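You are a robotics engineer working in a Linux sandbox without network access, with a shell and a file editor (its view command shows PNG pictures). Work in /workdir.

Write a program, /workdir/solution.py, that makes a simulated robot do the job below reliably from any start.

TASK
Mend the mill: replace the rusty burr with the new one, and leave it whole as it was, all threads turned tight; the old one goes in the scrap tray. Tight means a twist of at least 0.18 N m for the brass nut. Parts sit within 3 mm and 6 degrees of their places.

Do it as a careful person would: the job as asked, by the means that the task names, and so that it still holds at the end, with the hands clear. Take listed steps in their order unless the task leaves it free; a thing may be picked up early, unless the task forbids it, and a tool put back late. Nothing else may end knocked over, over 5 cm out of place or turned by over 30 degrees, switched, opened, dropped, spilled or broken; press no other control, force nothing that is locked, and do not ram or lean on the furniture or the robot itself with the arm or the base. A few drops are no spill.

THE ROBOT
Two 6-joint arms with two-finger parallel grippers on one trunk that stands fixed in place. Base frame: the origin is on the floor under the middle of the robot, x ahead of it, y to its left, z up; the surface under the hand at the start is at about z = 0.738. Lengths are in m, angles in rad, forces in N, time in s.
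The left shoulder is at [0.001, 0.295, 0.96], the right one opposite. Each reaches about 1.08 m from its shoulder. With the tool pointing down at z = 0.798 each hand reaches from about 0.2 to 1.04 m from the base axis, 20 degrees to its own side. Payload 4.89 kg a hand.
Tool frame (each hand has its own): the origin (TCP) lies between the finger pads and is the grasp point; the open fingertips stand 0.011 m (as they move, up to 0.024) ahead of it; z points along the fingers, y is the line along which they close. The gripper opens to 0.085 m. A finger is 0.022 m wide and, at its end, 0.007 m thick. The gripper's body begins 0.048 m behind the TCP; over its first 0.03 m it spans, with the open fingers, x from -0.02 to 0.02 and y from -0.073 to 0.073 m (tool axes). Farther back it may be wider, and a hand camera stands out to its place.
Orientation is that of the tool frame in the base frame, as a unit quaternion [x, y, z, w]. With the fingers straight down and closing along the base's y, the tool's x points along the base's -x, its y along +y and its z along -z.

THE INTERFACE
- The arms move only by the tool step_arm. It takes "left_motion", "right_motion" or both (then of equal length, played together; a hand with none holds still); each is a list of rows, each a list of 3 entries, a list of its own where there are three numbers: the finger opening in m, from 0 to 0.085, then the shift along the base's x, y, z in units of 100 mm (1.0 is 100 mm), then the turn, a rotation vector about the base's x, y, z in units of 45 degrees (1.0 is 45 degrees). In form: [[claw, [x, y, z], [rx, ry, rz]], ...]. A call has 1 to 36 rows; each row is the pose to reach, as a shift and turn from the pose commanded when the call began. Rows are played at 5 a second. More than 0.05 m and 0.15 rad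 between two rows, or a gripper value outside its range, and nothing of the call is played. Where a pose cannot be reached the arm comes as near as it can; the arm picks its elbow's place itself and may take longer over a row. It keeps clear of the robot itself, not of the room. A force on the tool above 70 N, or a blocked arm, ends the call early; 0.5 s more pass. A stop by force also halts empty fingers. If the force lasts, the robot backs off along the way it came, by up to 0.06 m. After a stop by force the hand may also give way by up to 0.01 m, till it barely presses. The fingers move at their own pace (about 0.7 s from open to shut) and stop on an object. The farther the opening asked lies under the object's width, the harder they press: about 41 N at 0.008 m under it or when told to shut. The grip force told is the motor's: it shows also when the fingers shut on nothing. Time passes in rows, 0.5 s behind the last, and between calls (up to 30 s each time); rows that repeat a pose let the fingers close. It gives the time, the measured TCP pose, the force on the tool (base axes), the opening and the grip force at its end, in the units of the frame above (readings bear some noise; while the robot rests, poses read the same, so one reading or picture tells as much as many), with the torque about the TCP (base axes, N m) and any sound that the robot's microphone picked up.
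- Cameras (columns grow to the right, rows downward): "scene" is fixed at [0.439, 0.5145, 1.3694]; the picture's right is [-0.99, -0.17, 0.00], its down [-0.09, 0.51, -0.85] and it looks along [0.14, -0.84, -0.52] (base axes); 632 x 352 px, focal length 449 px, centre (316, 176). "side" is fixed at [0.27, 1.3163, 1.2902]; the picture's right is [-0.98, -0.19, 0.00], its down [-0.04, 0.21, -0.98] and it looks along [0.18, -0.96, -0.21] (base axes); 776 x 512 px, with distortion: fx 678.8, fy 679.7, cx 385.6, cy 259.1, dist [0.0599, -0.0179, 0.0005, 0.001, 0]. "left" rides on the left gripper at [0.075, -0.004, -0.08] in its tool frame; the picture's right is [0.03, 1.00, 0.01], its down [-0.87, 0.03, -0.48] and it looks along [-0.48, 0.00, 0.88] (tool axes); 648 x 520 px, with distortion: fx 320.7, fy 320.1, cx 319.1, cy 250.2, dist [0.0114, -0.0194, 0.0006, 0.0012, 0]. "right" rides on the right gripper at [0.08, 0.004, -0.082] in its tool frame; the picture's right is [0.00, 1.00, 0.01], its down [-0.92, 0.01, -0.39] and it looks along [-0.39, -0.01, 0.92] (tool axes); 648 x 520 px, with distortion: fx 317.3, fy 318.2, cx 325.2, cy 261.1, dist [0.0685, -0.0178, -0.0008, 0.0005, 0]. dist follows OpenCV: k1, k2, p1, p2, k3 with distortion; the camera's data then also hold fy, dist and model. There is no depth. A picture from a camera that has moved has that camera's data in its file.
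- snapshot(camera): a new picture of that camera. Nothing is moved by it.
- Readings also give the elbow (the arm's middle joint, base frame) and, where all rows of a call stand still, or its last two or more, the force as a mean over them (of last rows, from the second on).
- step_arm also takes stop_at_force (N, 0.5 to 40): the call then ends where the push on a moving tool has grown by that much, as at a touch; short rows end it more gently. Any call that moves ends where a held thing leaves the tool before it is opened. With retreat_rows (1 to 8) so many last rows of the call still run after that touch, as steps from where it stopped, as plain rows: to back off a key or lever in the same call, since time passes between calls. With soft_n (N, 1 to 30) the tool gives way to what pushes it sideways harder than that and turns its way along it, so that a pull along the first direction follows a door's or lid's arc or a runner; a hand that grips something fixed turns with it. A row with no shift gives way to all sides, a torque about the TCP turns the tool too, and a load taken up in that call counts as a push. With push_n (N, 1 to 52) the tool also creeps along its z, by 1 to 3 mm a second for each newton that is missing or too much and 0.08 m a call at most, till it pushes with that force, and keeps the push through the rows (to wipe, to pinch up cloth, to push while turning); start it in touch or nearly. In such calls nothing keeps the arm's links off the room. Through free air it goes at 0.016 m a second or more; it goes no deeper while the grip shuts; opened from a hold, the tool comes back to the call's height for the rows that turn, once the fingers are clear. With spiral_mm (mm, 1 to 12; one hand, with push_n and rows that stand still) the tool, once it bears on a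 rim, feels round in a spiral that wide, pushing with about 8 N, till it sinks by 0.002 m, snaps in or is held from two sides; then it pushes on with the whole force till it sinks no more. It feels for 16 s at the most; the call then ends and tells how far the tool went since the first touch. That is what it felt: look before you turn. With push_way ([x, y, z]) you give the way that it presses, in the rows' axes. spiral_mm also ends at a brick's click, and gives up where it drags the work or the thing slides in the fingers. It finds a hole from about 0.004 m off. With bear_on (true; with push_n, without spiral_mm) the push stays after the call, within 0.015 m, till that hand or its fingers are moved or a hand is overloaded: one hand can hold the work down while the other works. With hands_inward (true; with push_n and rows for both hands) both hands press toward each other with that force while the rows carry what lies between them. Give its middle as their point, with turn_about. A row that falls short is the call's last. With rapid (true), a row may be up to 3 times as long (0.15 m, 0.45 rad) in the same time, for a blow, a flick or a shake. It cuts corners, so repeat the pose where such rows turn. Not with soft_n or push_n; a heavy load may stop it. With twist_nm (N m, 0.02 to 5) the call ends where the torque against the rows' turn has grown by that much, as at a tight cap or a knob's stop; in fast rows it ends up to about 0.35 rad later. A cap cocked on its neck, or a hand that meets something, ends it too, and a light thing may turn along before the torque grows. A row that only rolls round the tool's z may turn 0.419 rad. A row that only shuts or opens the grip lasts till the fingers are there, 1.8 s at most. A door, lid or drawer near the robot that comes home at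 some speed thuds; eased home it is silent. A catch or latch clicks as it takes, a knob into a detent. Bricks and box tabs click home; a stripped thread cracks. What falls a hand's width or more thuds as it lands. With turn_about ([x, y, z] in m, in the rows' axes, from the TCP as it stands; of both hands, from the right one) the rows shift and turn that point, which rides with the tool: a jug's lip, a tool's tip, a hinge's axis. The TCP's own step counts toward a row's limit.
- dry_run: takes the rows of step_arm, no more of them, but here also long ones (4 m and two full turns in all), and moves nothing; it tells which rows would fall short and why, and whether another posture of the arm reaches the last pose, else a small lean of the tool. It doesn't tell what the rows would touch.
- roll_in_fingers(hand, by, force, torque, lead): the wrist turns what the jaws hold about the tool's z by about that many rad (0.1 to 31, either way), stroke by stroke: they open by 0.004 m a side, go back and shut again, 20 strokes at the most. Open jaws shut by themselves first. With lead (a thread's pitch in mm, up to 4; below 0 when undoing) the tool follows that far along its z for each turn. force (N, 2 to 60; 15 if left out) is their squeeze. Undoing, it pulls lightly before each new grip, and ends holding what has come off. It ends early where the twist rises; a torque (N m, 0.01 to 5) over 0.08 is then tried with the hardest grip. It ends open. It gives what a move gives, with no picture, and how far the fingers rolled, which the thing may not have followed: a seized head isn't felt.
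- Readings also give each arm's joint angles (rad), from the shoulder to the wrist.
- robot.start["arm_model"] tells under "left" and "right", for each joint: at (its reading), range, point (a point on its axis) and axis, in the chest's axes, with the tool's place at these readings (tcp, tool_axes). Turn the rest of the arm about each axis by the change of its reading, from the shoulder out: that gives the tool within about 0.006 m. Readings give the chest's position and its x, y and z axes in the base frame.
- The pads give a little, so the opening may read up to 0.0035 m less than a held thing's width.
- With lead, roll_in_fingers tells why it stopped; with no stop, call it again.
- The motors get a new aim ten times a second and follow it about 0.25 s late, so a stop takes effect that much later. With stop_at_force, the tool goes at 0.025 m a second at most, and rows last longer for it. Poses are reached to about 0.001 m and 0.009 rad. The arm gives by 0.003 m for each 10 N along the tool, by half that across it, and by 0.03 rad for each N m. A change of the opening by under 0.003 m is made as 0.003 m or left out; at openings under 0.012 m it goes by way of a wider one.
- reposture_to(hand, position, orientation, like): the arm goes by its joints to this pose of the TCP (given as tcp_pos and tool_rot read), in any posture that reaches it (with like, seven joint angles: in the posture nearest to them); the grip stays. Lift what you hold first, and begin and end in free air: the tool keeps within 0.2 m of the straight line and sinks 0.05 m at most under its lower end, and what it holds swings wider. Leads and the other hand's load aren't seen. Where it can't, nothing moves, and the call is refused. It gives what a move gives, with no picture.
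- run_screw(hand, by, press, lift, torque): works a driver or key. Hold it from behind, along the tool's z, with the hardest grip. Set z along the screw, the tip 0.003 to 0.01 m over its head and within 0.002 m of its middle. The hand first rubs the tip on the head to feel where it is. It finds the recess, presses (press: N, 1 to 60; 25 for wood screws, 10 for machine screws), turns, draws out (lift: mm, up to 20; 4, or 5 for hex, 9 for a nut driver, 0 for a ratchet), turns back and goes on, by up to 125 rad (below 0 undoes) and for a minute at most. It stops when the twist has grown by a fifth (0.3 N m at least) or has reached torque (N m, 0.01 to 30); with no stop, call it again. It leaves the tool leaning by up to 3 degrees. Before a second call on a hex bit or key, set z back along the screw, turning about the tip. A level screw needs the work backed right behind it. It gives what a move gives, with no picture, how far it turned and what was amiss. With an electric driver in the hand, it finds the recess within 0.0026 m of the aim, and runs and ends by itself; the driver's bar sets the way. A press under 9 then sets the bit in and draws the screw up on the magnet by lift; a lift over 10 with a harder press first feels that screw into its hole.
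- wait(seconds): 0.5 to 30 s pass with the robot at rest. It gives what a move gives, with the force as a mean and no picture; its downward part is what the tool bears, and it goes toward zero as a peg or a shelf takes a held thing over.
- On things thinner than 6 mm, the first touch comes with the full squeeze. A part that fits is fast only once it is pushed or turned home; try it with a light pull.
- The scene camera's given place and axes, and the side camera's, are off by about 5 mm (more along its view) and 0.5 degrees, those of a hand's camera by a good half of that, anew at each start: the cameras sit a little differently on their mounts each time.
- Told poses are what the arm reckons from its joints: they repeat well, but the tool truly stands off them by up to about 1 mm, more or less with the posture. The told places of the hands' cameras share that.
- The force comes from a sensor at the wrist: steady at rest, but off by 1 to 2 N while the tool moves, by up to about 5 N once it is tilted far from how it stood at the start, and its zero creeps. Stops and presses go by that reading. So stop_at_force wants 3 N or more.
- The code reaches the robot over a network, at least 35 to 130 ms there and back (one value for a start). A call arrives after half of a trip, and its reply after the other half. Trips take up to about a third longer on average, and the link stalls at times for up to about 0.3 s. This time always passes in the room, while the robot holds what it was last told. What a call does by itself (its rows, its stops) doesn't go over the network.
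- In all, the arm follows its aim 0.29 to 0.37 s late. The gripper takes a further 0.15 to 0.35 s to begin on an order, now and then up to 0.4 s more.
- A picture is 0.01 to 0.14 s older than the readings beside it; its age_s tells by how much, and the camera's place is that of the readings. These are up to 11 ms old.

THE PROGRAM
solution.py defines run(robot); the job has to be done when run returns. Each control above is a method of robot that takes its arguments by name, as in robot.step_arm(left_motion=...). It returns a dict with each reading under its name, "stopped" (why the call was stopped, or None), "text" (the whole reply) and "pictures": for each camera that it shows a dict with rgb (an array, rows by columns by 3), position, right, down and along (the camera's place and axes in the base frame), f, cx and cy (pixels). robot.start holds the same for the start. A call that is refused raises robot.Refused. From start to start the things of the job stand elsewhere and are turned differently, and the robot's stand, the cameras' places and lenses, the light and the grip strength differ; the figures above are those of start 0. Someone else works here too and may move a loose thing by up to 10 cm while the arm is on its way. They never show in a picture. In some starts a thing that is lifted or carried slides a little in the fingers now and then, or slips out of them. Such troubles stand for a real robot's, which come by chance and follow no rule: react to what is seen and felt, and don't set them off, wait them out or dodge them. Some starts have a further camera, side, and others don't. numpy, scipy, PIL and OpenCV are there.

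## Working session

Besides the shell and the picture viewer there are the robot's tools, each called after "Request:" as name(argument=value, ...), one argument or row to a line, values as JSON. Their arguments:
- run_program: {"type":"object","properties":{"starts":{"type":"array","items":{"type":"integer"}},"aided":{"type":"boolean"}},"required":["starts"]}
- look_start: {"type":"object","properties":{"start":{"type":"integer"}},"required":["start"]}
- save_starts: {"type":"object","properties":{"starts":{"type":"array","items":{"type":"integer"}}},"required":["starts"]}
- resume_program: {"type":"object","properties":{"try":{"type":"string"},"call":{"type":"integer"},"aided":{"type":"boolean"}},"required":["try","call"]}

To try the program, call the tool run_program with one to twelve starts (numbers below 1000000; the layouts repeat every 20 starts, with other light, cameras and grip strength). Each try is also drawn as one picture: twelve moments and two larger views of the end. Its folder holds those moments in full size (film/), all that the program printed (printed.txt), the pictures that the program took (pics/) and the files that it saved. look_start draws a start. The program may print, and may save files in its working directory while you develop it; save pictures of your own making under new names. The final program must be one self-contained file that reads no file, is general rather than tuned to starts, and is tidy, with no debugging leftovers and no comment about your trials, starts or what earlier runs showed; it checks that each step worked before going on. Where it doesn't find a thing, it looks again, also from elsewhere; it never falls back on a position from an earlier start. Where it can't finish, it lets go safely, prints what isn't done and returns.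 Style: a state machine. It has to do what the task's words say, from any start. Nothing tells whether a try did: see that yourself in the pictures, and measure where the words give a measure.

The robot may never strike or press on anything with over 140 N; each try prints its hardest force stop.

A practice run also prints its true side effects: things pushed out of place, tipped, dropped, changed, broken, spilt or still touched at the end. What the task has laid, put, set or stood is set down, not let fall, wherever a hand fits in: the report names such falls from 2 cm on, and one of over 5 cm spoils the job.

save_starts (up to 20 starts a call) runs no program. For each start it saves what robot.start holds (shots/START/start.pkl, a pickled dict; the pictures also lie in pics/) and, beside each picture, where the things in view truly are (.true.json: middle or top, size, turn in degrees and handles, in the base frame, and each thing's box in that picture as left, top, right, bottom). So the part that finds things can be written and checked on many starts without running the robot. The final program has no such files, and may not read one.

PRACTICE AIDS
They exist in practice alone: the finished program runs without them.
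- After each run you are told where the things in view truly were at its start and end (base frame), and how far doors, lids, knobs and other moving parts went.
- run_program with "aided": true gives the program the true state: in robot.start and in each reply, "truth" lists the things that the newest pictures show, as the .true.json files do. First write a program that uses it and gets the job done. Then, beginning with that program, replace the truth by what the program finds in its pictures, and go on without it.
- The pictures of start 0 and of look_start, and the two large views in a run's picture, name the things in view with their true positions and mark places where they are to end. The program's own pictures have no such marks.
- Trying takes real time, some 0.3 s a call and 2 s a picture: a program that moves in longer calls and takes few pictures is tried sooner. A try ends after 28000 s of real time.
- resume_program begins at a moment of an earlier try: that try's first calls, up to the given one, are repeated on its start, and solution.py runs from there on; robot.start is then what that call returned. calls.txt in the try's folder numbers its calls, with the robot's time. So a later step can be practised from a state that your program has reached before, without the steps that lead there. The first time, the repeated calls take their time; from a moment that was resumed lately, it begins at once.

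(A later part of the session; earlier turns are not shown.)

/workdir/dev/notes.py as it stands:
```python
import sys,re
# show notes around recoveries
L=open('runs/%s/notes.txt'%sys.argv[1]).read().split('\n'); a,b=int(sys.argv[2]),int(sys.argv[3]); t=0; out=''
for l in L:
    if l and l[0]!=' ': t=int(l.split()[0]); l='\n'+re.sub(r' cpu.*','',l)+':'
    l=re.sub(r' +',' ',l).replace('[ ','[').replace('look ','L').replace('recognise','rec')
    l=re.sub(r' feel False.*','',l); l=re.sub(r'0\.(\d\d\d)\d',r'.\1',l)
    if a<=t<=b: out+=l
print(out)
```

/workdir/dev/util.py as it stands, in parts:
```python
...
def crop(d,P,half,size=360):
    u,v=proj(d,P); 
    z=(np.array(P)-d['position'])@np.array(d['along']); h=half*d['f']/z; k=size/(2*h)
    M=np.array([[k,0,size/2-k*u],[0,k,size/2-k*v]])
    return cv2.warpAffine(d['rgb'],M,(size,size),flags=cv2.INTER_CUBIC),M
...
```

Request:
run_program(
  starts=[124,125,126,127,128,129,130,131,132,133,134,135],
)

```text
start 124: the program ran to its end; ended at 605 s after 288 calls; force stops 0; side effects: none; picture: runs/024_start124/film.png
truly, at the start (base frame, m): new burr middle [0.405, 0.17, 0.767], turned -87.0 degrees; hopper middle [0.562, 0.143, 0.859], turned -76.0 degrees; iron crank middle [0.573, 0.099, 0.913], turned -76.0 degrees; brass nut middle [0.562, 0.143, 0.917], turned -76.0 degrees; rusty burr middle [0.562, 0.143, 0.844], turned -76.0 degrees; scrap tray top [0.692, -0.113, 0.752], turned -59.0 degrees
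truly, at the end (base frame, m): new burr middle [0.562, 0.143, 0.844], turned -75.0 degrees; hopper middle [0.562, 0.143, 0.859], turned -75.0 degrees; iron crank middle [0.572, 0.099, 0.913], turned -76.0 degrees; brass nut middle [0.562, 0.143, 0.917], turned 69.0 degrees; rusty burr middle [0.695, -0.112, 0.77], turned -106.0 degrees; scrap tray top [0.692, -0.113, 0.752], turned -59.0 degrees
The mill is mended and the rusty burr is in the scrap tray.

start 125: the program ran to its end; ended at 593 s after 297 calls; force stops 0; side effects: espresso bag tipped; espresso bag was pushed out of place; mill nut is still touched; picture: runs/024_start125/film.png
truly, at the start (base frame, m): new burr middle [0.447, 0.151, 0.753], turned 135.0 degrees; hopper middle [0.657, 0.136, 0.842], turned -79.0 degrees; iron crank middle [0.665, 0.094, 0.894], turned -79.0 degrees; brass nut middle [0.657, 0.136, 0.897], turned -79.0 degrees; rusty burr middle [0.657, 0.136, 0.827], turned -79.0 degrees; scrap tray top [0.737, -0.15, 0.739], turned -95.0 degrees; scrap tray middle [0.737, -0.15, 0.749], turned -95.0 degrees
truly, at the end (base frame, m): new burr middle [0.657, 0.136, 0.827], turned 101.0 degrees; hopper middle [0.657, 0.136, 0.842], turned -79.0 degrees; iron crank middle [0.665, 0.093, 0.892], turned -79.0 degrees; brass nut middle [0.895, -0.294, 0.807], turned 114.0 degrees; rusty burr middle [0.739, -0.15, 0.757], turned -106.0 degrees; scrap tray top [0.737, -0.15, 0.739], turned -95.0 degrees; scrap tray middle [0.737, -0.15, 0.749], turned -95.0 degrees; coffee bean bag middle [1.123, -0.378, 0.832], turned -76.0 degrees; leaflet middle [0.957, 0.106, 0.876], turned -82.0 degrees
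park, brass nut: it slipped out of the fingers
turn_up, brass nut: stopped in row 14 (right hand): the arm was blocked (forearm on something outside); the commanded pose is now the measured one
recover, brass nut: row 1 steps farther than a row can; nothing moved
recover, brass nut: row 1 steps farther than a row can; nothing moved
recover, brass nut: row 1 steps farther than a row can; nothing moved
recover, brass nut: row 1 steps farther than a row can; nothing moved
recover, brass nut: row 1 steps farther than a row can; nothing moved
recover, brass nut: row 1 steps farther than a row can; nothing moved
recover, brass nut: row 1 steps farther than a row can; nothing moved
recover, brass nut: row 1 steps farther than a row can; nothing moved
recover, brass nut: row 1 steps farther than a row can; nothing moved
recover, brass nut: row 1 steps farther than a row can; nothing moved
recover, brass nut: row 1 steps farther than a row can; nothing moved
recover, brass nut: row 1 steps farther than a row can; nothing moved
recover, brass nut: row 1 steps farther than a row can; nothing moved
The hand could not be taken away: row 1 steps farther than a row can; nothing moved
Not finished: the brass nut is not on the mill; the nut has not been tightened.

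start 126: the program ran to its end; ended at 489 s after 234 calls; force stops 0; side effects: mill burr is still touched; picture: runs/024_start126/film.png
truly, at the start (base frame, m): new burr middle [0.573, 0.068, 0.759], turned 95.0 degrees; hopper middle [0.63, -0.228, 0.851], turned -102.0 degrees; iron crank middle [0.621, -0.271, 0.905], turned -102.0 degrees; brass nut middle [0.63, -0.228, 0.908], turned -102.0 degrees; rusty burr middle [0.63, -0.228, 0.836], turned -102.0 degrees; scrap tray top [0.606, -0.544, 0.745], turned -98.0 degrees; scrap tray middle [0.606, -0.544, 0.755], turned -98.0 degrees
truly, at the end (base frame, m): new burr middle [0.607, -0.752, 0.983], turned -101.0 degrees; hopper middle [0.672, -0.03, 0.775], turned -101.0 degrees; iron crank middle [0.509, -0.103, 0.76], turned -102.0 degrees; brass nut middle [0.466, -0.356, 0.749], turned 20.0 degrees; rusty burr middle [0.608, -0.545, 0.763], turned -134.0 degrees; scrap tray top [0.606, -0.544, 0.745], turned -98.0 degrees; scrap tray middle [0.606, -0.544, 0.755], turned -98.0 degrees; coffee bean bag middle [0.907, -0.832, 0.844], turned -90.0 degrees
pick, rusty burr: it slipped out of the fingers
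fit, new burr: it slipped out of the fingers
move_out, new burr: it slipped out of the fingers
recover, new burr: row 1 steps farther than a row can; nothing moved
recover, new burr: row 1 steps farther than a row can; nothing moved
recover, new burr: row 1 steps farther than a row can; nothing moved
recover, new burr: row 1 steps farther than a row can; nothing moved
recover, new burr: row 1 steps farther than a row can; nothing moved
recover, new burr: row 1 steps farther than a row can; nothing moved
recover, new burr: row 1 steps farther than a row can; nothing moved
recover, new burr: row 1 steps farther than a row can; nothing moved
recover, new burr: row 1 steps farther than a row can; nothing moved
recover, new burr: row 1 steps farther than a row can; nothing moved
recover, new burr: row 1 steps farther than a row can; nothing moved
recover, new burr: row 1 steps farther than a row can; nothing moved
recover, new burr: row 1 steps farther than a row can; nothing moved
The hand could not be taken away: row 1 steps farther than a row can; nothing moved
Not finished: the new burr is not on the mill; the hopper is not on the mill; the crank is not on the mill; the brass nut is not on the mill; the nut has not been tightened.

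start 127: the program ran to its end; ended at 577 s after 286 calls; force stops 0; side effects: none; picture: runs/024_start127/film.png
truly, at the start (base frame, m): new burr middle [0.759, -0.007, 0.752], turned -82.0 degrees; hopper middle [0.653, -0.017, 0.842], turned -97.0 degrees; iron crank middle [0.648, -0.06, 0.894], turned -97.0 degrees; brass nut middle [0.653, -0.017, 0.897], turned -97.0 degrees; rusty burr middle [0.653, -0.017, 0.827], turned -97.0 degrees; scrap tray top [0.599, -0.17, 0.739], turned 85.0 degrees; scrap tray middle [0.599, -0.17, 0.748], turned 85.0 degrees
truly, at the end (base frame, m): new burr middle [0.653, -0.017, 0.827], turned 143.0 degrees; hopper middle [0.653, -0.017, 0.842], turned -96.0 degrees; iron crank middle [0.648, -0.06, 0.894], turned -97.0 degrees; brass nut middle [0.653, -0.017, 0.897], turned 160.0 degrees; rusty burr middle [0.605, -0.167, 0.757], turned -108.0 degrees; scrap tray top [0.599, -0.17, 0.739], turned 85.0 degrees
The mill is mended and the rusty burr is in the scrap tray.

start 128: the program ran to its end; ended at 3619 s after 1306 calls; force stops 0; side effects: none; picture: runs/024_start128/film.png
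truly, at the start (base frame, m): new burr middle [0.703, -0.023, 0.764], turned 33.0 degrees; hopper middle [0.607, -0.224, 0.854], turned -105.0 degrees; iron crank middle [0.596, -0.266, 0.906], turned -105.0 degrees; brass nut middle [0.607, -0.224, 0.91], turned -15.0 degrees; rusty burr middle [0.607, -0.224, 0.839], turned -105.0 degrees; scrap tray top [0.573, -0.543, 0.749], turned -117.0 degrees; scrap tray middle [0.573, -0.543, 0.759], turned -117.0 degrees; leaflet middle [0.842, -0.422, 0.872], turned -106.0 degrees
truly, at the end (base frame, m): new burr middle [0.607, -0.224, 0.839], turned 16.0 degrees; hopper middle [0.595, 0.06, 0.779], turned -105.0 degrees; iron crank middle [0.443, 0.088, 0.714], turned 159.0 degrees; brass nut middle [0.518, -0.039, 0.754], turned 143.0 degrees; rusty burr middle [0.574, -0.544, 0.768], turned 154.0 degrees; scrap tray top [0.574, -0.544, 0.749], turned -117.0 degrees; scrap tray middle [0.574, -0.544, 0.759], turned -117.0 degrees
park, crank: it slipped out of the fingers
scrap, rusty burr: it slipped out of the fingers
fit, hopper: it slipped out of the fingers
fit, crank: it slipped out of the fingers
turn_up, crank: it slipped out of the fingers
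pick, crank: stopped in row 3 (right hand): the held thing left the tool; the commanded pose is now the measured one
pick, hopper: it slipped out of the fingers
find_part, crank: it is not to be seen
find_part, crank: it is not to be seen
find_part, crank: it is not to be seen
find_part, crank: the arm fell short
find_part, crank: the arm fell short
find_part, crank: it is not to be seen
find_part, crank: it is not to be seen
find_part, crank: the arm fell short
find_part, crank: the arm fell short
Not finished: the hopper is not on the mill; the crank is not on the mill; the brass nut is not on the mill; the nut has not been tightened.

start 129: the program ran to its end; ended at 582 s after 287 calls; force stops 0; side effects: none; picture: runs/024_start129/film.png
truly, at the start (base frame, m): new burr middle [0.605, 0.075, 0.766], turned 91.0 degrees; hopper middle [0.656, -0.056, 0.86], turned -92.0 degrees; iron crank middle [0.655, -0.101, 0.913], turned -92.0 degrees; brass nut middle [0.656, -0.056, 0.918], turned 54.0 degrees; rusty burr middle [0.656, -0.056, 0.844], turned -92.0 degrees; scrap tray top [0.69, -0.385, 0.751], turned -92.0 degrees; scrap tray middle [0.69, -0.385, 0.762], turned -92.0 degrees
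truly, at the end (base frame, m): new burr middle [0.656, -0.056, 0.844], turned -151.0 degrees; hopper middle [0.656, -0.056, 0.86], turned -93.0 degrees; iron crank middle [0.654, -0.101, 0.914], turned -92.0 degrees; brass nut middle [0.656, -0.056, 0.917], turned 169.0 degrees; rusty burr middle [0.693, -0.386, 0.77], turned -129.0 degrees; scrap tray top [0.691, -0.385, 0.751], turned -92.0 degrees
The mill is mended and the rusty burr is in the scrap tray.

start 130: the program ran to its end; ended at 795 s after 377 calls; force stops 0; side effects: none; picture: runs/024_start130/film.png
truly, at the start (base frame, m): new burr middle [0.549, 0.226, 0.767], turned 22.0 degrees; hopper middle [0.685, -0.04, 0.856], turned -95.0 degrees; iron crank middle [0.681, -0.083, 0.907], turned -95.0 degrees; brass nut middle [0.685, -0.04, 0.91], turned -95.0 degrees; rusty burr middle [0.685, -0.04, 0.841], turned -95.0 degrees; scrap tray top [0.708, -0.362, 0.754], turned -112.0 degrees; scrap tray middle [0.708, -0.362, 0.764], turned -112.0 degrees
truly, at the end (base frame, m): new burr middle [0.685, -0.04, 0.841], turned -34.0 degrees; hopper middle [0.685, -0.04, 0.856], turned -95.0 degrees; iron crank middle [0.681, -0.083, 0.907], turned -95.0 degrees; brass nut middle [0.685, -0.04, 0.91], turned 129.0 degrees; rusty burr middle [0.711, -0.364, 0.772], turned -127.0 degrees; scrap tray top [0.709, -0.363, 0.754], turned -113.0 degrees
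park, crank: it slipped out of the fingers
The mill is mended and the rusty burr is in the scrap tray.

start 131: the program ran to its end; ended at 637 s after 304 calls; force stops 0; side effects: none; picture: runs/024_start131/film.png
truly, at the start (base frame, m): new burr middle [0.789, -0.02, 0.758], turned -104.0 degrees; hopper middle [0.674, -0.097, 0.847], turned -104.0 degrees; iron crank middle [0.663, -0.139, 0.896], turned -104.0 degrees; brass nut middle [0.674, -0.097, 0.904], turned 175.0 degrees; rusty burr middle [0.674, -0.097, 0.832], turned -104.0 degrees; scrap tray top [0.635, -0.378, 0.744], turned -110.0 degrees; scrap tray middle [0.635, -0.378, 0.754], turned -110.0 degrees
truly, at the end (base frame, m): new burr middle [0.674, -0.097, 0.832], turned 75.0 degrees; hopper middle [0.674, -0.097, 0.847], turned -104.0 degrees; iron crank middle [0.663, -0.138, 0.898], turned -104.0 degrees; brass nut middle [0.674, -0.097, 0.902], turned 175.0 degrees; rusty burr middle [0.638, -0.379, 0.762], turned -129.0 degrees; scrap tray top [0.635, -0.378, 0.744], turned -110.0 degrees; scrap tray middle [0.635, -0.378, 0.754], turned -110.0 degrees
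pick, hopper: it is no longer where it was
The mill is mended and the rusty burr is in the scrap tray.

start 132: the program ran to its end; ended at 480 s after 240 calls; force stops 0; side effects: mill crank is still touched; picture: runs/024_start132/film.png
truly, at the start (base frame, m): new burr middle [0.618, 0.198, 0.762], turned 9.0 degrees; hopper middle [0.538, -0.007, 0.851], turned -95.0 degrees; iron crank middle [0.534, -0.051, 0.901], turned -95.0 degrees; brass nut middle [0.538, -0.007, 0.909], turned 154.0 degrees; rusty burr middle [0.538, -0.007, 0.836], turned -95.0 degrees; scrap tray top [0.539, -0.31, 0.747], turned -102.0 degrees; scrap tray middle [0.539, -0.31, 0.757], turned -102.0 degrees
truly, at the end (base frame, m): new burr middle [0.538, -0.007, 0.836], turned 26.0 degrees; hopper middle [0.538, -0.007, 0.851], turned -95.0 degrees; iron crank middle [0.559, -0.566, 0.816], turned 55.0 degrees; brass nut middle [0.394, -0.154, 0.752], turned 47.0 degrees; rusty burr middle [0.541, -0.311, 0.765], turned -123.0 degrees; scrap tray top [0.539, -0.31, 0.747], turned -102.0 degrees; scrap tray middle [0.539, -0.31, 0.757], turned -102.0 degrees; coffee bean bag middle [0.858, -0.59, 0.845], turned -62.0 degrees
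pick, crank: it is no longer where it was
fit, crank: it slipped out of the fingers
turn_up, crank: stopped in row 11 (right hand): the arm was blocked; the commanded pose is now the measured one
recover, crank: row 1 steps farther than a row can; nothing moved
recover, crank: row 1 steps farther than a row can; nothing moved
recover, crank: row 1 steps farther than a row can; nothing moved
recover, crank: row 1 steps farther than a row can; nothing moved
recover, crank: row 1 steps farther than a row can; nothing moved
recover, crank: row 1 steps farther than a row can; nothing moved
recover, crank: row 1 steps farther than a row can; nothing moved
recover, crank: row 1 steps farther than a row can; nothing moved
recover, crank: row 1 steps farther than a row can; nothing moved
recover, crank: row 1 steps farther than a row can; nothing moved
recover, crank: row 1 steps farther than a row can; nothing moved
recover, crank: row 1 steps farther than a row can; nothing moved
The hand could not be taken away: row 1 steps farther than a row can; nothing moved
Not finished: the crank is not on the mill; the brass nut is not on the mill; the nut has not been tightened.

start 133: the program ran to its end; ended at 667 s after 301 calls; force stops 0; side effects: none; picture: runs/024_start133/film.png
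truly, at the start (base frame, m): new burr middle [0.533, 0.006, 0.754], turned -105.0 degrees; hopper middle [0.559, -0.108, 0.844], turned -94.0 degrees; iron crank middle [0.555, -0.152, 0.894], turned -94.0 degrees; brass nut middle [0.559, -0.108, 0.902], turned -142.0 degrees; rusty burr middle [0.559, -0.108, 0.829], turned -94.0 degrees; scrap tray top [0.569, -0.392, 0.74], turned -78.0 degrees; scrap tray middle [0.569, -0.392, 0.75], turned -78.0 degrees
truly, at the end (base frame, m): new burr middle [0.559, -0.108, 0.829], turned 26.0 degrees; hopper middle [0.559, -0.108, 0.844], turned -95.0 degrees; iron crank middle [0.555, -0.151, 0.896], turned -94.0 degrees; brass nut middle [0.559, -0.108, 0.9], turned -171.0 degrees; rusty burr middle [0.571, -0.393, 0.758], turned -132.0 degrees; scrap tray top [0.569, -0.392, 0.74], turned -78.0 degrees; scrap tray middle [0.569, -0.392, 0.75], turned -78.0 degrees
The mill is mended and the rusty burr is in the scrap tray.

start 134: the program ran to its end; ended at 733 s after 343 calls; force stops 0; side effects: none; picture: runs/024_start134/film.png
truly, at the start (base frame, m): new burr middle [0.607, 0.269, 0.754], turned 178.0 degrees; hopper middle [0.62, 0.104, 0.842], turned -81.0 degrees; iron crank middle [0.627, 0.062, 0.894], turned -81.0 degrees; brass nut middle [0.62, 0.104, 0.897], turned -81.0 degrees; rusty burr middle [0.62, 0.104, 0.827], turned -81.0 degrees; scrap tray top [0.714, -0.196, 0.74], turned -99.0 degrees; scrap tray middle [0.714, -0.196, 0.749], turned -99.0 degrees
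truly, at the end (base frame, m): new burr middle [0.62, 0.104, 0.827], turned 159.0 degrees; hopper middle [0.62, 0.104, 0.842], turned -81.0 degrees; iron crank middle [0.627, 0.062, 0.894], turned -81.0 degrees; brass nut middle [0.62, 0.104, 0.897], turned 165.0 degrees; rusty burr middle [0.716, -0.196, 0.757], turned -112.0 degrees; scrap tray top [0.714, -0.196, 0.74], turned -99.0 degrees
The mill is mended and the rusty burr is in the scrap tray.

start 135: the program ran to its end; ended at 662 s after 319 calls; force stops 0; side effects: none; picture: runs/024_start135/film.png
truly, at the start (base frame, m): new burr middle [0.725, 0.32, 0.753], turned 158.0 degrees; hopper middle [0.638, 0.057, 0.84], turned -88.0 degrees; iron crank middle [0.639, 0.014, 0.889], turned -88.0 degrees; brass nut middle [0.638, 0.057, 0.897], turned -22.0 degrees; rusty burr middle [0.638, 0.057, 0.825], turned -88.0 degrees; scrap tray top [0.697, -0.222, 0.739], turned -87.0 degrees; scrap tray middle [0.697, -0.222, 0.749], turned -87.0 degrees
truly, at the end (base frame, m): new burr middle [0.638, 0.057, 0.825], turned 92.0 degrees; hopper middle [0.638, 0.057, 0.84], turned -88.0 degrees; iron crank middle [0.639, 0.015, 0.891], turned -89.0 degrees; brass nut middle [0.638, 0.057, 0.894], turned 77.0 degrees; rusty burr middle [0.699, -0.222, 0.757], turned -114.0 degrees; scrap tray top [0.697, -0.222, 0.739], turned -87.0 degrees
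The mill is mended and the rusty burr is in the scrap tray.
```

```bash
cd /workdir; for s in 125 126 132; do echo "== $s"; python3 dev/notes.py 024_start$s 0 100000 | grep -v "RECOVER[a-z ]*:$" | cut -c1-480 | tail -n 7; done
```

```text
== 125
486 PICK brass nut: grip [.566 .137 .762] yaw -74 pitch -0.26 w 24.8 room -17.9 
486 PICK_OUT brass nut: grip [0.564 .125 .761] yaw 16 pitch -0.25 w 17.1 room 5.5 ROUGH L46 rec [.572 .118 0.746 ] yaw 106.0 tilt 90.0 [0.49] L47 rec [.572 0.119 0.746 ] yaw 106.1 tilt 90.0 [0.44] L48 rec [.572 .119 0.746 ] yaw 105.7 tilt 90.0 [0.46] width .017
508 MOVE_OUT brass nut: turning at [.497 .296 .733] 2.27 gap 0.051 feel True [0.7 0.1 17.6] [-0.5, -0.9, 0.9]
532 FIND_PART brass nut: L49 L50 L51 L52 examine [.494 .305 0.746 ] yaw -90.2 tilt 90.0 [0.24, 0.6, 0.23, 0.26, 0.7]
554 PICK brass nut: grip [0.494 .285 .762] yaw 90 pitch -0.26 w 24.8 room 30.0  L53 rec [.493 .305 0.746 ] yaw -89.5 tilt 90.0 [0.86] L54 rec [.493 .306 0.746 ] yaw -88.4 tilt 90.0 [0.78] L55 rec [.493 .306 0.746 ] yaw -89.4 tilt 90.0 [0.65] width .024
576 TURN_UP brass nut: turning at [.897 -.303 .733] -1.40 gap 0.055 STOP 592.0 [.896 -.301 0.823 ] stopped in row 14 (right hand): the arm was blocked (forearm on something outside); the commanded pose is now 
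592 GIVE_UP brass nut:
== 126
378 PICK_OUT new burr: grip [.612 -.074 .765] yaw 38 pitch 0.00 w 44.2 room 5.0 ROUGH L26 rec [.623 -.087 .760] yaw 129.7 tilt 107.5 [0.63] L27 rec [.623 -.087 .760] yaw 129.3 tilt 107.5 [0.6] L28 rec [.623 -.087 .760] yaw 129.3 tilt 107.5 [0.55] width .037
402 MOVE_OUT new burr: turning at [0.79 -.107 .739] 2.27 gap 0.042 feel True [0.1 0.7 19.8] [0.3, 0.3, 1.0]
426 FIND_PART new burr: L29 L30 L31 L32 examine [.798 -0.098 .760] yaw -126.6 tilt 107.5 [0.06, 0.49, 0.12, 0.49]
449 PICK new burr: grip [.789 -0.11 .772] yaw 53 pitch -0.26 w 38.4 room -6.8 
449 PICK_OUT new burr: grip [.791 -.113 0.769 ] yaw -112 pitch 0.00 w 35.8 room 30.0 ROUGH L33 rec [.797 -.097 .760] yaw -126.9 tilt 107.5 [0.56] L34 rec [.798 -.097 .760] yaw -126.6 tilt 107.5 [0.5] L35 rec [.797 -.098 .760] yaw -127.0 tilt 107.5 [0.48] width .037
477 MOVE_OUT new burr: turning at [0.59 -.747 .739] -2.60 gap 0.051
488 GIVE_UP new burr:
== 132
364 FIND_PART crank: L28 L29 L30 L31 examine [.425 .141 .743] yaw -93.1 tilt 0.0 [0.63, 0.19, 0.22, 0.64]
381 PICK crank: grip [.425 .141 0.773 ] yaw -3 pitch 0.00 w 20.9 room 30.0  L32 rec [.425 .141 .743] yaw -93.0 tilt 0.0 [0.62] L33 rec [.425 .141 .743] yaw -93.0 tilt 0.0 [0.62] L34 rec [.425 .141 .743] yaw -93.0 tilt 0.0 [0.64] width .020
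412 FIT crank: HEARD thud 414.3 STOP 414.3 [.425 .140 .966] stopped in row 8 (right hand): the held thing left the tool; the commanded pose is now the measured one
416 FIND_PART crank: L35 L36 L37 L38 examine [.433 .204 .753] yaw -9.2 tilt 80.0 [0.14, 0.16, 0.51, 0.53]
434 PICK crank: grip [.457 .200 .771] yaw 171 pitch -0.26 w 20.9 room 30.0  L39 rec [.433 .204 .753] yaw -9.2 tilt 80.0 [0.49] L40 rec [.433 .204 .753] yaw -9.1 tilt 80.0 [0.45] L41 rec [.432 .203 .753] yaw -9.3 tilt 80.0 [0.4] width .020
461 TURN_UP crank: turning at [.537 -.606 .743] 0.00 gap 0.044 STOP 479.3 [.538 -.604 0.832 ] stopped in row 11 (right hand): the arm was blocked; the commanded pose is now the measured one
479 GIVE_UP crank:
```

```bash
cd /workdir && python3 - <<'E'
from PIL import Image; import numpy as np
ims=[np.array(Image.open(f'runs/024_start{s}/film.png').convert('RGB'))[620:980,0:640] for s in (125,126,132,128)]
Image.fromarray(np.vstack([np.hstack(ims[:2]),np.hstack(ims[2:])])).save('v/u1.png')
E
```

```text
(no output)
```

View /workdir/v/u1.png

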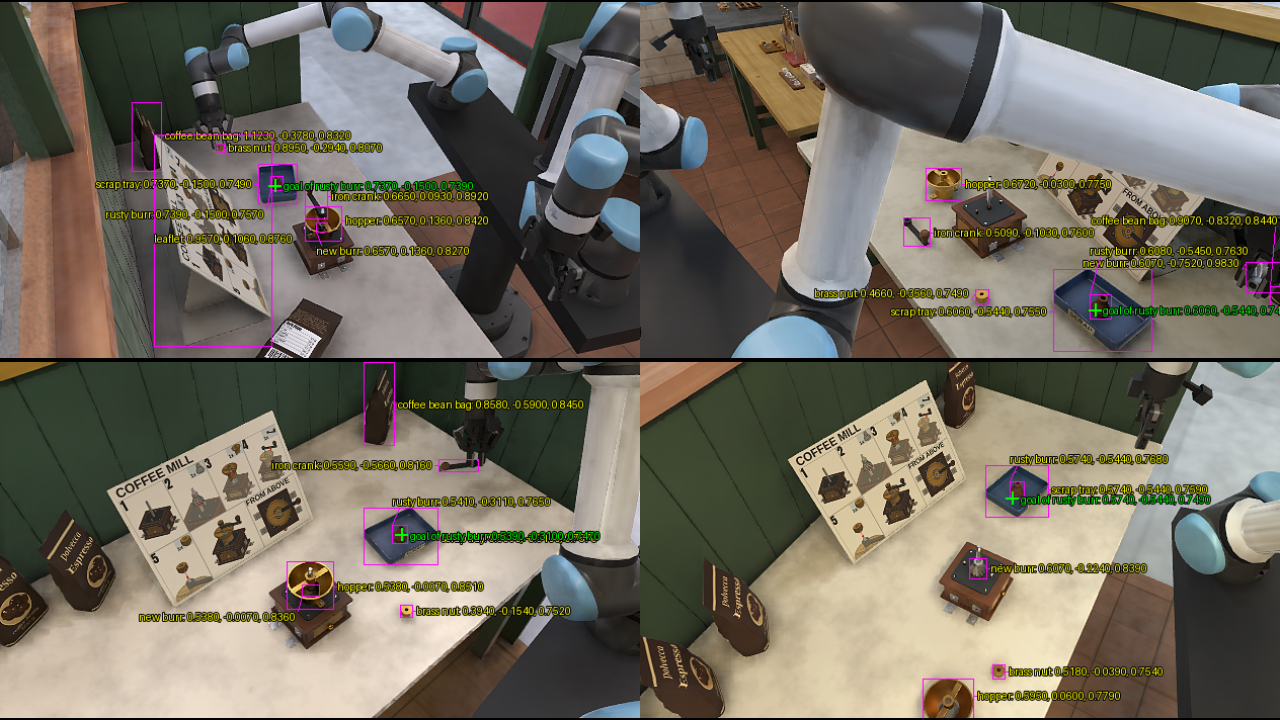

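```bash
cd /workdir && python3 dev/notes.py 024_start125 100 490 | grep -v "RECOVER[a-z ]*:$" | cut -c1-250; echo; python3 dev/notes.py 024_start128 0 1200 | grep "crank" | grep -v "RECOVER[a-z ]*:$" | cut -c1-560 | head -14; ls runs/024_start125/film
```

```text
177 PARK brass nut: HEARD thud 181.8 STOP 181.8 [.592 .009 .954] stopped in row 16 (right hand): the held thing left the tool; the commanded pose is now the measured one
184 FIND_PART brass nut: L11 L12 L13 L14 examine [0.572 .119 0.746 ] yaw 105.7 tilt 90.0 [0.19, 0.35, 0.23, 0.21, 0.42, 0.25, 0.63, 0.33, 0.33, 0.62, 0.25, 0.35, 0.29, 0.29, 0.42, 0.18, 0.35, 0.26, 0.23, 0.37] L15 L16 L17 L18 L19 L20 L21 L22 examine 
266 PICK crank: grip [.657 .136 .905] yaw 11 pitch 0.00 w 20.8 room 9.1  width .020
283 PARK crank: feel True [0.4 -0.1 11.5] [0.0, -0.4, 2.2] L26 rec [.565 -.043 .733] yaw -79.5 tilt 0.0 [0.63]
297 PICK hopper: grip [.657 .136 .880] yaw 101 pitch 0.00 w 20.8 room 5.7  width .020
315 PARK hopper: feel True [0.2 0. 10.5] [0.4, 0.0, -2.7] L27 rec [.516 0.045 .733] yaw -79.2 tilt 0.0 [0.67]
329 PICK rusty burr: grip [.657 .136 .858] yaw 41 pitch 0.00 w 18.8 room -0.0  width .018
346 SCRAP rusty burr: L28 tray [.739 -.149 .737] yaw 85.4 tilt 0.0 feel True [0.4 0.3 11.1] [0.1, -1.0, 1.5] L29 rec [.739 -.149 .737] yaw -107.1 tilt 0.0 [0.65]
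363 CHECK_SCRAP rusty burr: L30 tray [.739 -.149 .737] yaw 85.2 tilt 0.0
367 PICK new burr: grip [.447 .151 .783] yaw 85 pitch 0.00 w 18.8 room 30.0  L31 rec [.447 .151 .733] yaw 15.3 tilt 0.0 [0.45] L32 rec [0.447 .152 .733] yaw 15.7 tilt 0.0 [0.45] L33 rec [.447 .152 .733] yaw 15.4 tilt 0.0 [0.39] width .018
385 FIT new burr: L34 hold True [0.2 -0.1 49.6] -> [0.1 0. 49.6] [.657 .136 .911] yaw -20.1 tilt 0.0 [0.53, 0.27]
406 CHECK_FIT new burr: L35 on_shaft [.657 .136 .808] yaw -75.5 tilt 0.0 [0.39]
408 PICK hopper: grip [.516 0.045 .806] yaw 101 pitch 0.00 w 20.8 room 30.0  L36 rec [0.517 .044 .733] yaw -79.2 tilt 0.0 [0.65] L37 rec [.516 .044 .733] yaw -79.2 tilt 0.0 [0.63] L38 rec [0.517 .044 .733] yaw -79.2 tilt 0.0 [0.54] width .020
426 FIT hopper: L39 hold True [-0.2 -0.6 72.1] -> [-0.1 0.3 72.1] [.656 0.136 .910] yaw -79.7 tilt 0.0 [0.52, 0.05]
447 CHECK_FIT hopper: L40 on_shaft [.657 .136 .808] yaw -78.9 tilt 0.0 [0.66]
449 PICK crank: grip [.565 -.043 .763] yaw 10 pitch 0.00 w 20.8 room 30.0  L41 rec [.565 -.043 .733] yaw -79.4 tilt 0.0 [0.63] L42 rec [0.566 -.043 .733] yaw -79.5 tilt 0.0 [0.63] L43 rec [.565 -.043 .733] yaw -79.4 tilt 0.0 [0.6] width .020
470 FIT crank: L44 hold True [-0.2 0. 30.1] -> [-0. 0.1 30.1] [.656 .136 .911] yaw -79.6 tilt 0.0 [0.53, 0.04]
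484 CHECK_FIT crank: L45 on_shaft [.657 .136 .875] yaw -79.0 tilt 3.2 [0.55]
486 PICK brass nut: grip [.566 .137 .762] yaw -74 pitch -0.26 w 24.8 room -17.9 
486 PICK_OUT brass nut: grip [0.564 .125 .761] yaw 16 pitch -0.25 w 17.1 room 5.5 ROUGH L46 rec [.572 .118 0.746 ] yaw 106.0 tilt 90.0 [0.49] L47 rec [.572 0.119 0.746 ] yaw 106.1 tilt 90.0 [0.44] L48 rec [.572 .119 0.746 ] yaw 105.7 tilt 90.0 [0.46]

190 PICK crank: grip [.606 -.223 .917] yaw -15 pitch 0.00 w 21.1 room 9.0  width .021
201 PARK crank: HEARD thud, thud 202.3 STOP 202.3 [.606 -.223 .969] stopped in row 1 (right hand): the held thing left the tool; the commanded pose is now the measured one
204 FIND_PART crank: L12 on_shaft None [0.14] L13 L14 L15 L16 examine [.691 -0.202 .827] yaw 165.7 tilt 82.5 [0.08, 0.12, 0.11, 0.15] L17 L18 L19 examine [.673 -0.279 .830] yaw 171.6 tilt 80.0 [0.14, 0.08, 0.15, 0.15] L20 L21 L22 L23 examine [.448 -.622 .754] yaw 143.7 tilt 80.0 [0.12, 0.27, 0.48, 0.53]
550 PICK crank: grip [.428 -0.608 .773] yaw -36 pitch -0.26 w 21.1 room 17.5  L52 rec [.449 -.622 .754] yaw 143.4 tilt 80.0 [0.5] L53 rec [.449 -.622 .754] yaw 143.5 tilt 80.0 [0.44] L54 rec [.450 -.623 .754] yaw 143.9 tilt 80.0 [0.38] width .020
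572 TURN_UP crank: turning at [.606 .056 .744] 1.40 gap 0.055 feel True [0.2 -0.2 19.4] [1.7, -0.7, 1.9] twist -0.2
601 FIND_PART crank: L55 L56 L57 L58 examine [.610 0.047 .744] yaw -157.2 tilt 0.0 [0.6, 0.14, 0.08, 0.62]
621 PICK crank: grip [.610 0.047 .774] yaw -67 pitch 0.00 w 21.1 room 30.0  L59 rec [.609 .046 .744] yaw -157.1 tilt 0.0 [0.59] L60 rec [.610 .046 .744] yaw -157.1 tilt 0.0 [0.57] L61 rec [.610 .046 .744] yaw -157.1 tilt 0.0 [0.61] width .021
651 FIT crank: HEARD thud, thud 653.8 STOP 653.8 [.609 .046 .970] stopped in row 8 (right hand): the held thing left the tool; the commanded pose is now the measured one
656 FIND_PART crank: L62 L63 L64 L65 examine [0.684 .075 .754] yaw -75.7 tilt 80.0 [0.13, 0.15, 0.52, 0.55]
674 PICK crank: grip [.690 .051 .773] yaw 104 pitch -0.26 w 21.1 room 30.0  L66 rec [.683 .075 .754] yaw -75.7 tilt 80.0 [0.53] L67 rec [.683 .075 .754] yaw -75.8 tilt 80.0 [0.47] L68 rec [.683 .076 .754] yaw -75.5 tilt 80.0 [0.4] width .020
702 TURN_UP crank: turning at [.606 .056 .744] 1.40 gap 0.055 HEARD thud, thud 706.6 STOP 706.6 [.605 .056 .998] stopped in row 7 (right hand): the held thing left the tool; the commanded pose is now the measured one
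709 FIND_PART crank: L69 L70 L71 L72 examine [.405 0.096 .754] yaw -84.4 tilt 80.0 [0.11, 0.45, 0.15, 0.53]
729 PICK crank: grip [.407 .071 .773] yaw 96 pitch -0.26 w 21.1 room 30.0  L73 rec [0.405 .094 .754] yaw -83.2 tilt 80.0 [0.51] L74 rec [.404 .093 .754] yaw -82.7 tilt 80.0 [0.47] L75 rec [.405 .092 .754] yaw -82.1 tilt 80.0 [0.42] STOP 756.1 [.407 0.069 .773] stopped in row 3 (right hand): the held thing left the tool; the commanded pose is now the measured one
761 FIND_PART crank: L76 L77 L78 L79 examine [.436 .180 .754] yaw -15.7 tilt 80.0 [0.1, 0.2, 0.21, 0.22] L80 L81 L82 examine [.335 -0.247 .744] yaw 75.2 tilt 0.0 [0.24, 0.06, 0.06, 0.2] L83 L84 L85 L86 examine [.543 -.164 .830] yaw -15.1 tilt 80.0 [0.11, 0.11, 0.12, 0.11] L87 L88 L89 examine [.671 -.285 .830] yaw 171.1 tilt 80.0 [0.14, 0.07, 0.15, 0.13] L90 L91 L92 L93 examine [.446 .180 .754] yaw -21.4 tilt 80.0 [0.2, 0.19, 0.23, 0.23] L94 L95 L96 examine [.549 -.289 .830] yaw 80.9 tilt 80.0 [0.11, 0.08, 0.12, 0.13] L97 L98 L99 L100 examine [.567 -0.172
00_0s.png
01_27s.png
02_57s.png
03_83s.png
04_107s.png
05_139s.png
06_184s.png
07_238s.png
08_303s.png
09_379s.png
10_498s.png
11_593s.png
```

```bash
cd /workdir && python3 - <<'E'
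from PIL import Image; import numpy as np
Image.open('runs/024_start125/film.png').convert('RGB').crop((0,0,1280,600)).save('v/u1.png')
E
```

```text
(no output)
```

View /workdir/v/u1.png

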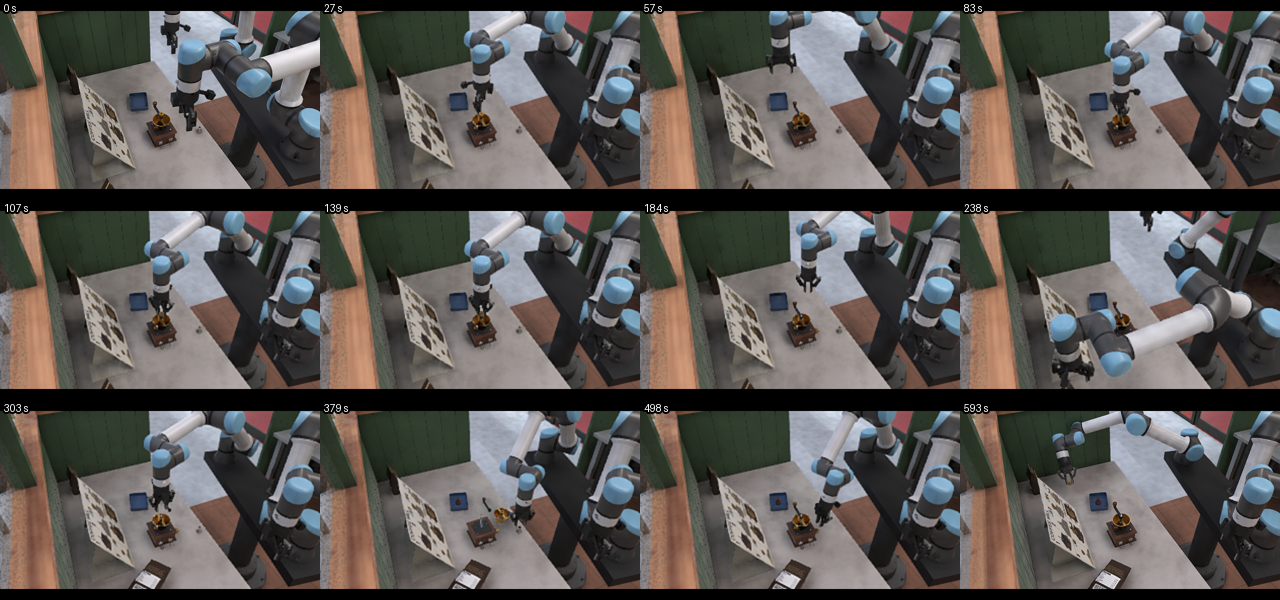

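```bash
cd /workdir && sed -n '/def map_table/,/return self.choose/p' src/g_job.py | head -8; grep -n "travel(\|held_width" src/*.py | cut -c1-170; python3 dev/notes.py 024_start128 1500 4000 | grep FIND_PART | rev | cut -c1-90 | rev | head -8; cat dev/u9.py
```

```text
    def map_table(self):
        """Find the bare parts of the table, the tray and the new burr."""
        grid = self.grid = Grid(self.mill.pos, 0.6, 4 * MM)
        views, seen_bare = [], False
        for view in self.overviews():
            views.append(view)
            layer, covered = grid.paint(view, bare, self.table)
            patches, _ = ndimage.label(grid.room(grid.room((layer > 0.99) & covered) < 0.02) < 0.02)
src/f_hand.py:37:        self.held_width = None
src/f_hand.py:97:        if self.held_width and ("left the tool" in stop or self.width < self.held_width - 6 * MM):
src/f_hand.py:98:            self.held_width = None
src/f_hand.py:131:    def travel(self, point, yaw, pitch=0.0, claw=None):
src/f_hand.py:134:        self.fly(point, yaw, pitch, claw=claw, step=0.025 if self.held_width else 0.04)
src/f_hand.py:156:        self.held_width = self.width
src/f_hand.py:159:        self.held_width = None
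src/g_job.py:117:        hand.travel(point, hand.wound(yaw, point), claw=None if hand.held_width else 0.085)
src/g_job.py:195:        hand.travel(at(place, max(z, self.cruise())), yaws[0])
src/g_job.py:234:        self.left.travel(self.left.home, 0)
src/g_job.py:332:            self.hand.travel(self.hand.home, 0)
src/g_job.py:397:        hand.travel(backed(tcp, yaw, pitch, self.cruise()), yaw, pitch, claw=width + margin)
src/g_job.py:465:                hand.travel(backed(tcp, yaw, pitch, self.cruise()), yaw, pitch, claw=width + 0.024)
src/g_job.py:562:        hand.travel(at(place, self.cruise() + hand.pos[2] - TIP - self.held().bottom + 0.03), yaw, hand.pitch)
src/g_job.py:582:        hand.travel(at(place, self.cruise(self.part)), yaw)
src/g_job.py:591:        self.hand.travel(at(self.tray.pos, self.cruise(RUSTY)), self.hand.yaw)
src/g_job.py:628:        hand.travel(at(tcp, self.cruise(part)), yaw)
src/g_job.py:651:        hand.travel(at(self.mill.pos, max(self.grip_point(self.seat(part))[2] + 0.03, self.level(SHAFT_TIP))), hand.yaw)
src/g_job.py:699:        self.hand.travel(self.hand.home, 0)
src/g_job.py:707:        if hand.held_width:
src/g_job.py:709:        hand.held_width = None
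src/g_job.py:744:            self.hand.travel(self.hand.home, 0)
import sys,time; sys.path.insert(0,'dev')
from util import *
use(); exec(open('dev/common.py').read())
for d in sorted(glob.glob('runs/01[67]_*'))[::1]:
    run=d[5:]; L=runlog(run); ks=[k for k,l in enumerate(L) if l['state']=='map_table']; J,L=restore(run,ks[0]); t0=time.time()
    J.overviews=lambda: (lv(L[k]) for k in ks); nxt=J.map_table(); old=L[ks[-1]+1]['job']['where']['new burr'][0]
    out=[run,nxt.__name__,NEW in J.where and ((J.where[NEW].pos-old)*1e3).round(1),'%.1fs'%(time.time()-t0)]
    if NEW in J.where:
        g,r=J.best_grip(J.where[NEW],J.proper_grips(J.where[NEW]),0.018); out+=['room %.0f'%(r*1e3)]
    maps=J.bare,J.top,J.clutter,J.tray
    k=[k for k,l in enumerate(L) if l['job']['part']=='new burr'][0]; J,L=restore(run,k); J.bare,J.top,J.clutter,J.tray=maps; t0=time.time()
    p,y=J.turning_place(); out+=[J.mill.local(p)[:2].round(),'%.1f gap %.0f %.1fs'%(y-J.hand.middle_yaw(p),1e3*J.clearance(p+0.03*UP,y,1,0.06),time.time()-t0)]
    ks=[k for k,l in enumerate(L) if l['job']['part']=='crank' and l['state']=='check_fit']
    if 0:
        J,L=restore(run,ks[0]); t0=time.time(); b=J.on_shaft(lv(L[ks[0]]),HANDLE,J.surroundings()); out+=['crank %.1f tilt %.1f gap %.1f sc %.2f %.1fs'%(np.degrees(wrap(b.yaw-J.mill.yaw)),np.degrees(b.tilt),1e3*(b.pos[2]-J.level(66.6)),score([lv(L[ks[0]])],b,J.surroundings()),time.time()-t0)]
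    print(*out)bash: rev: command not found
bash: rev: command not found
```

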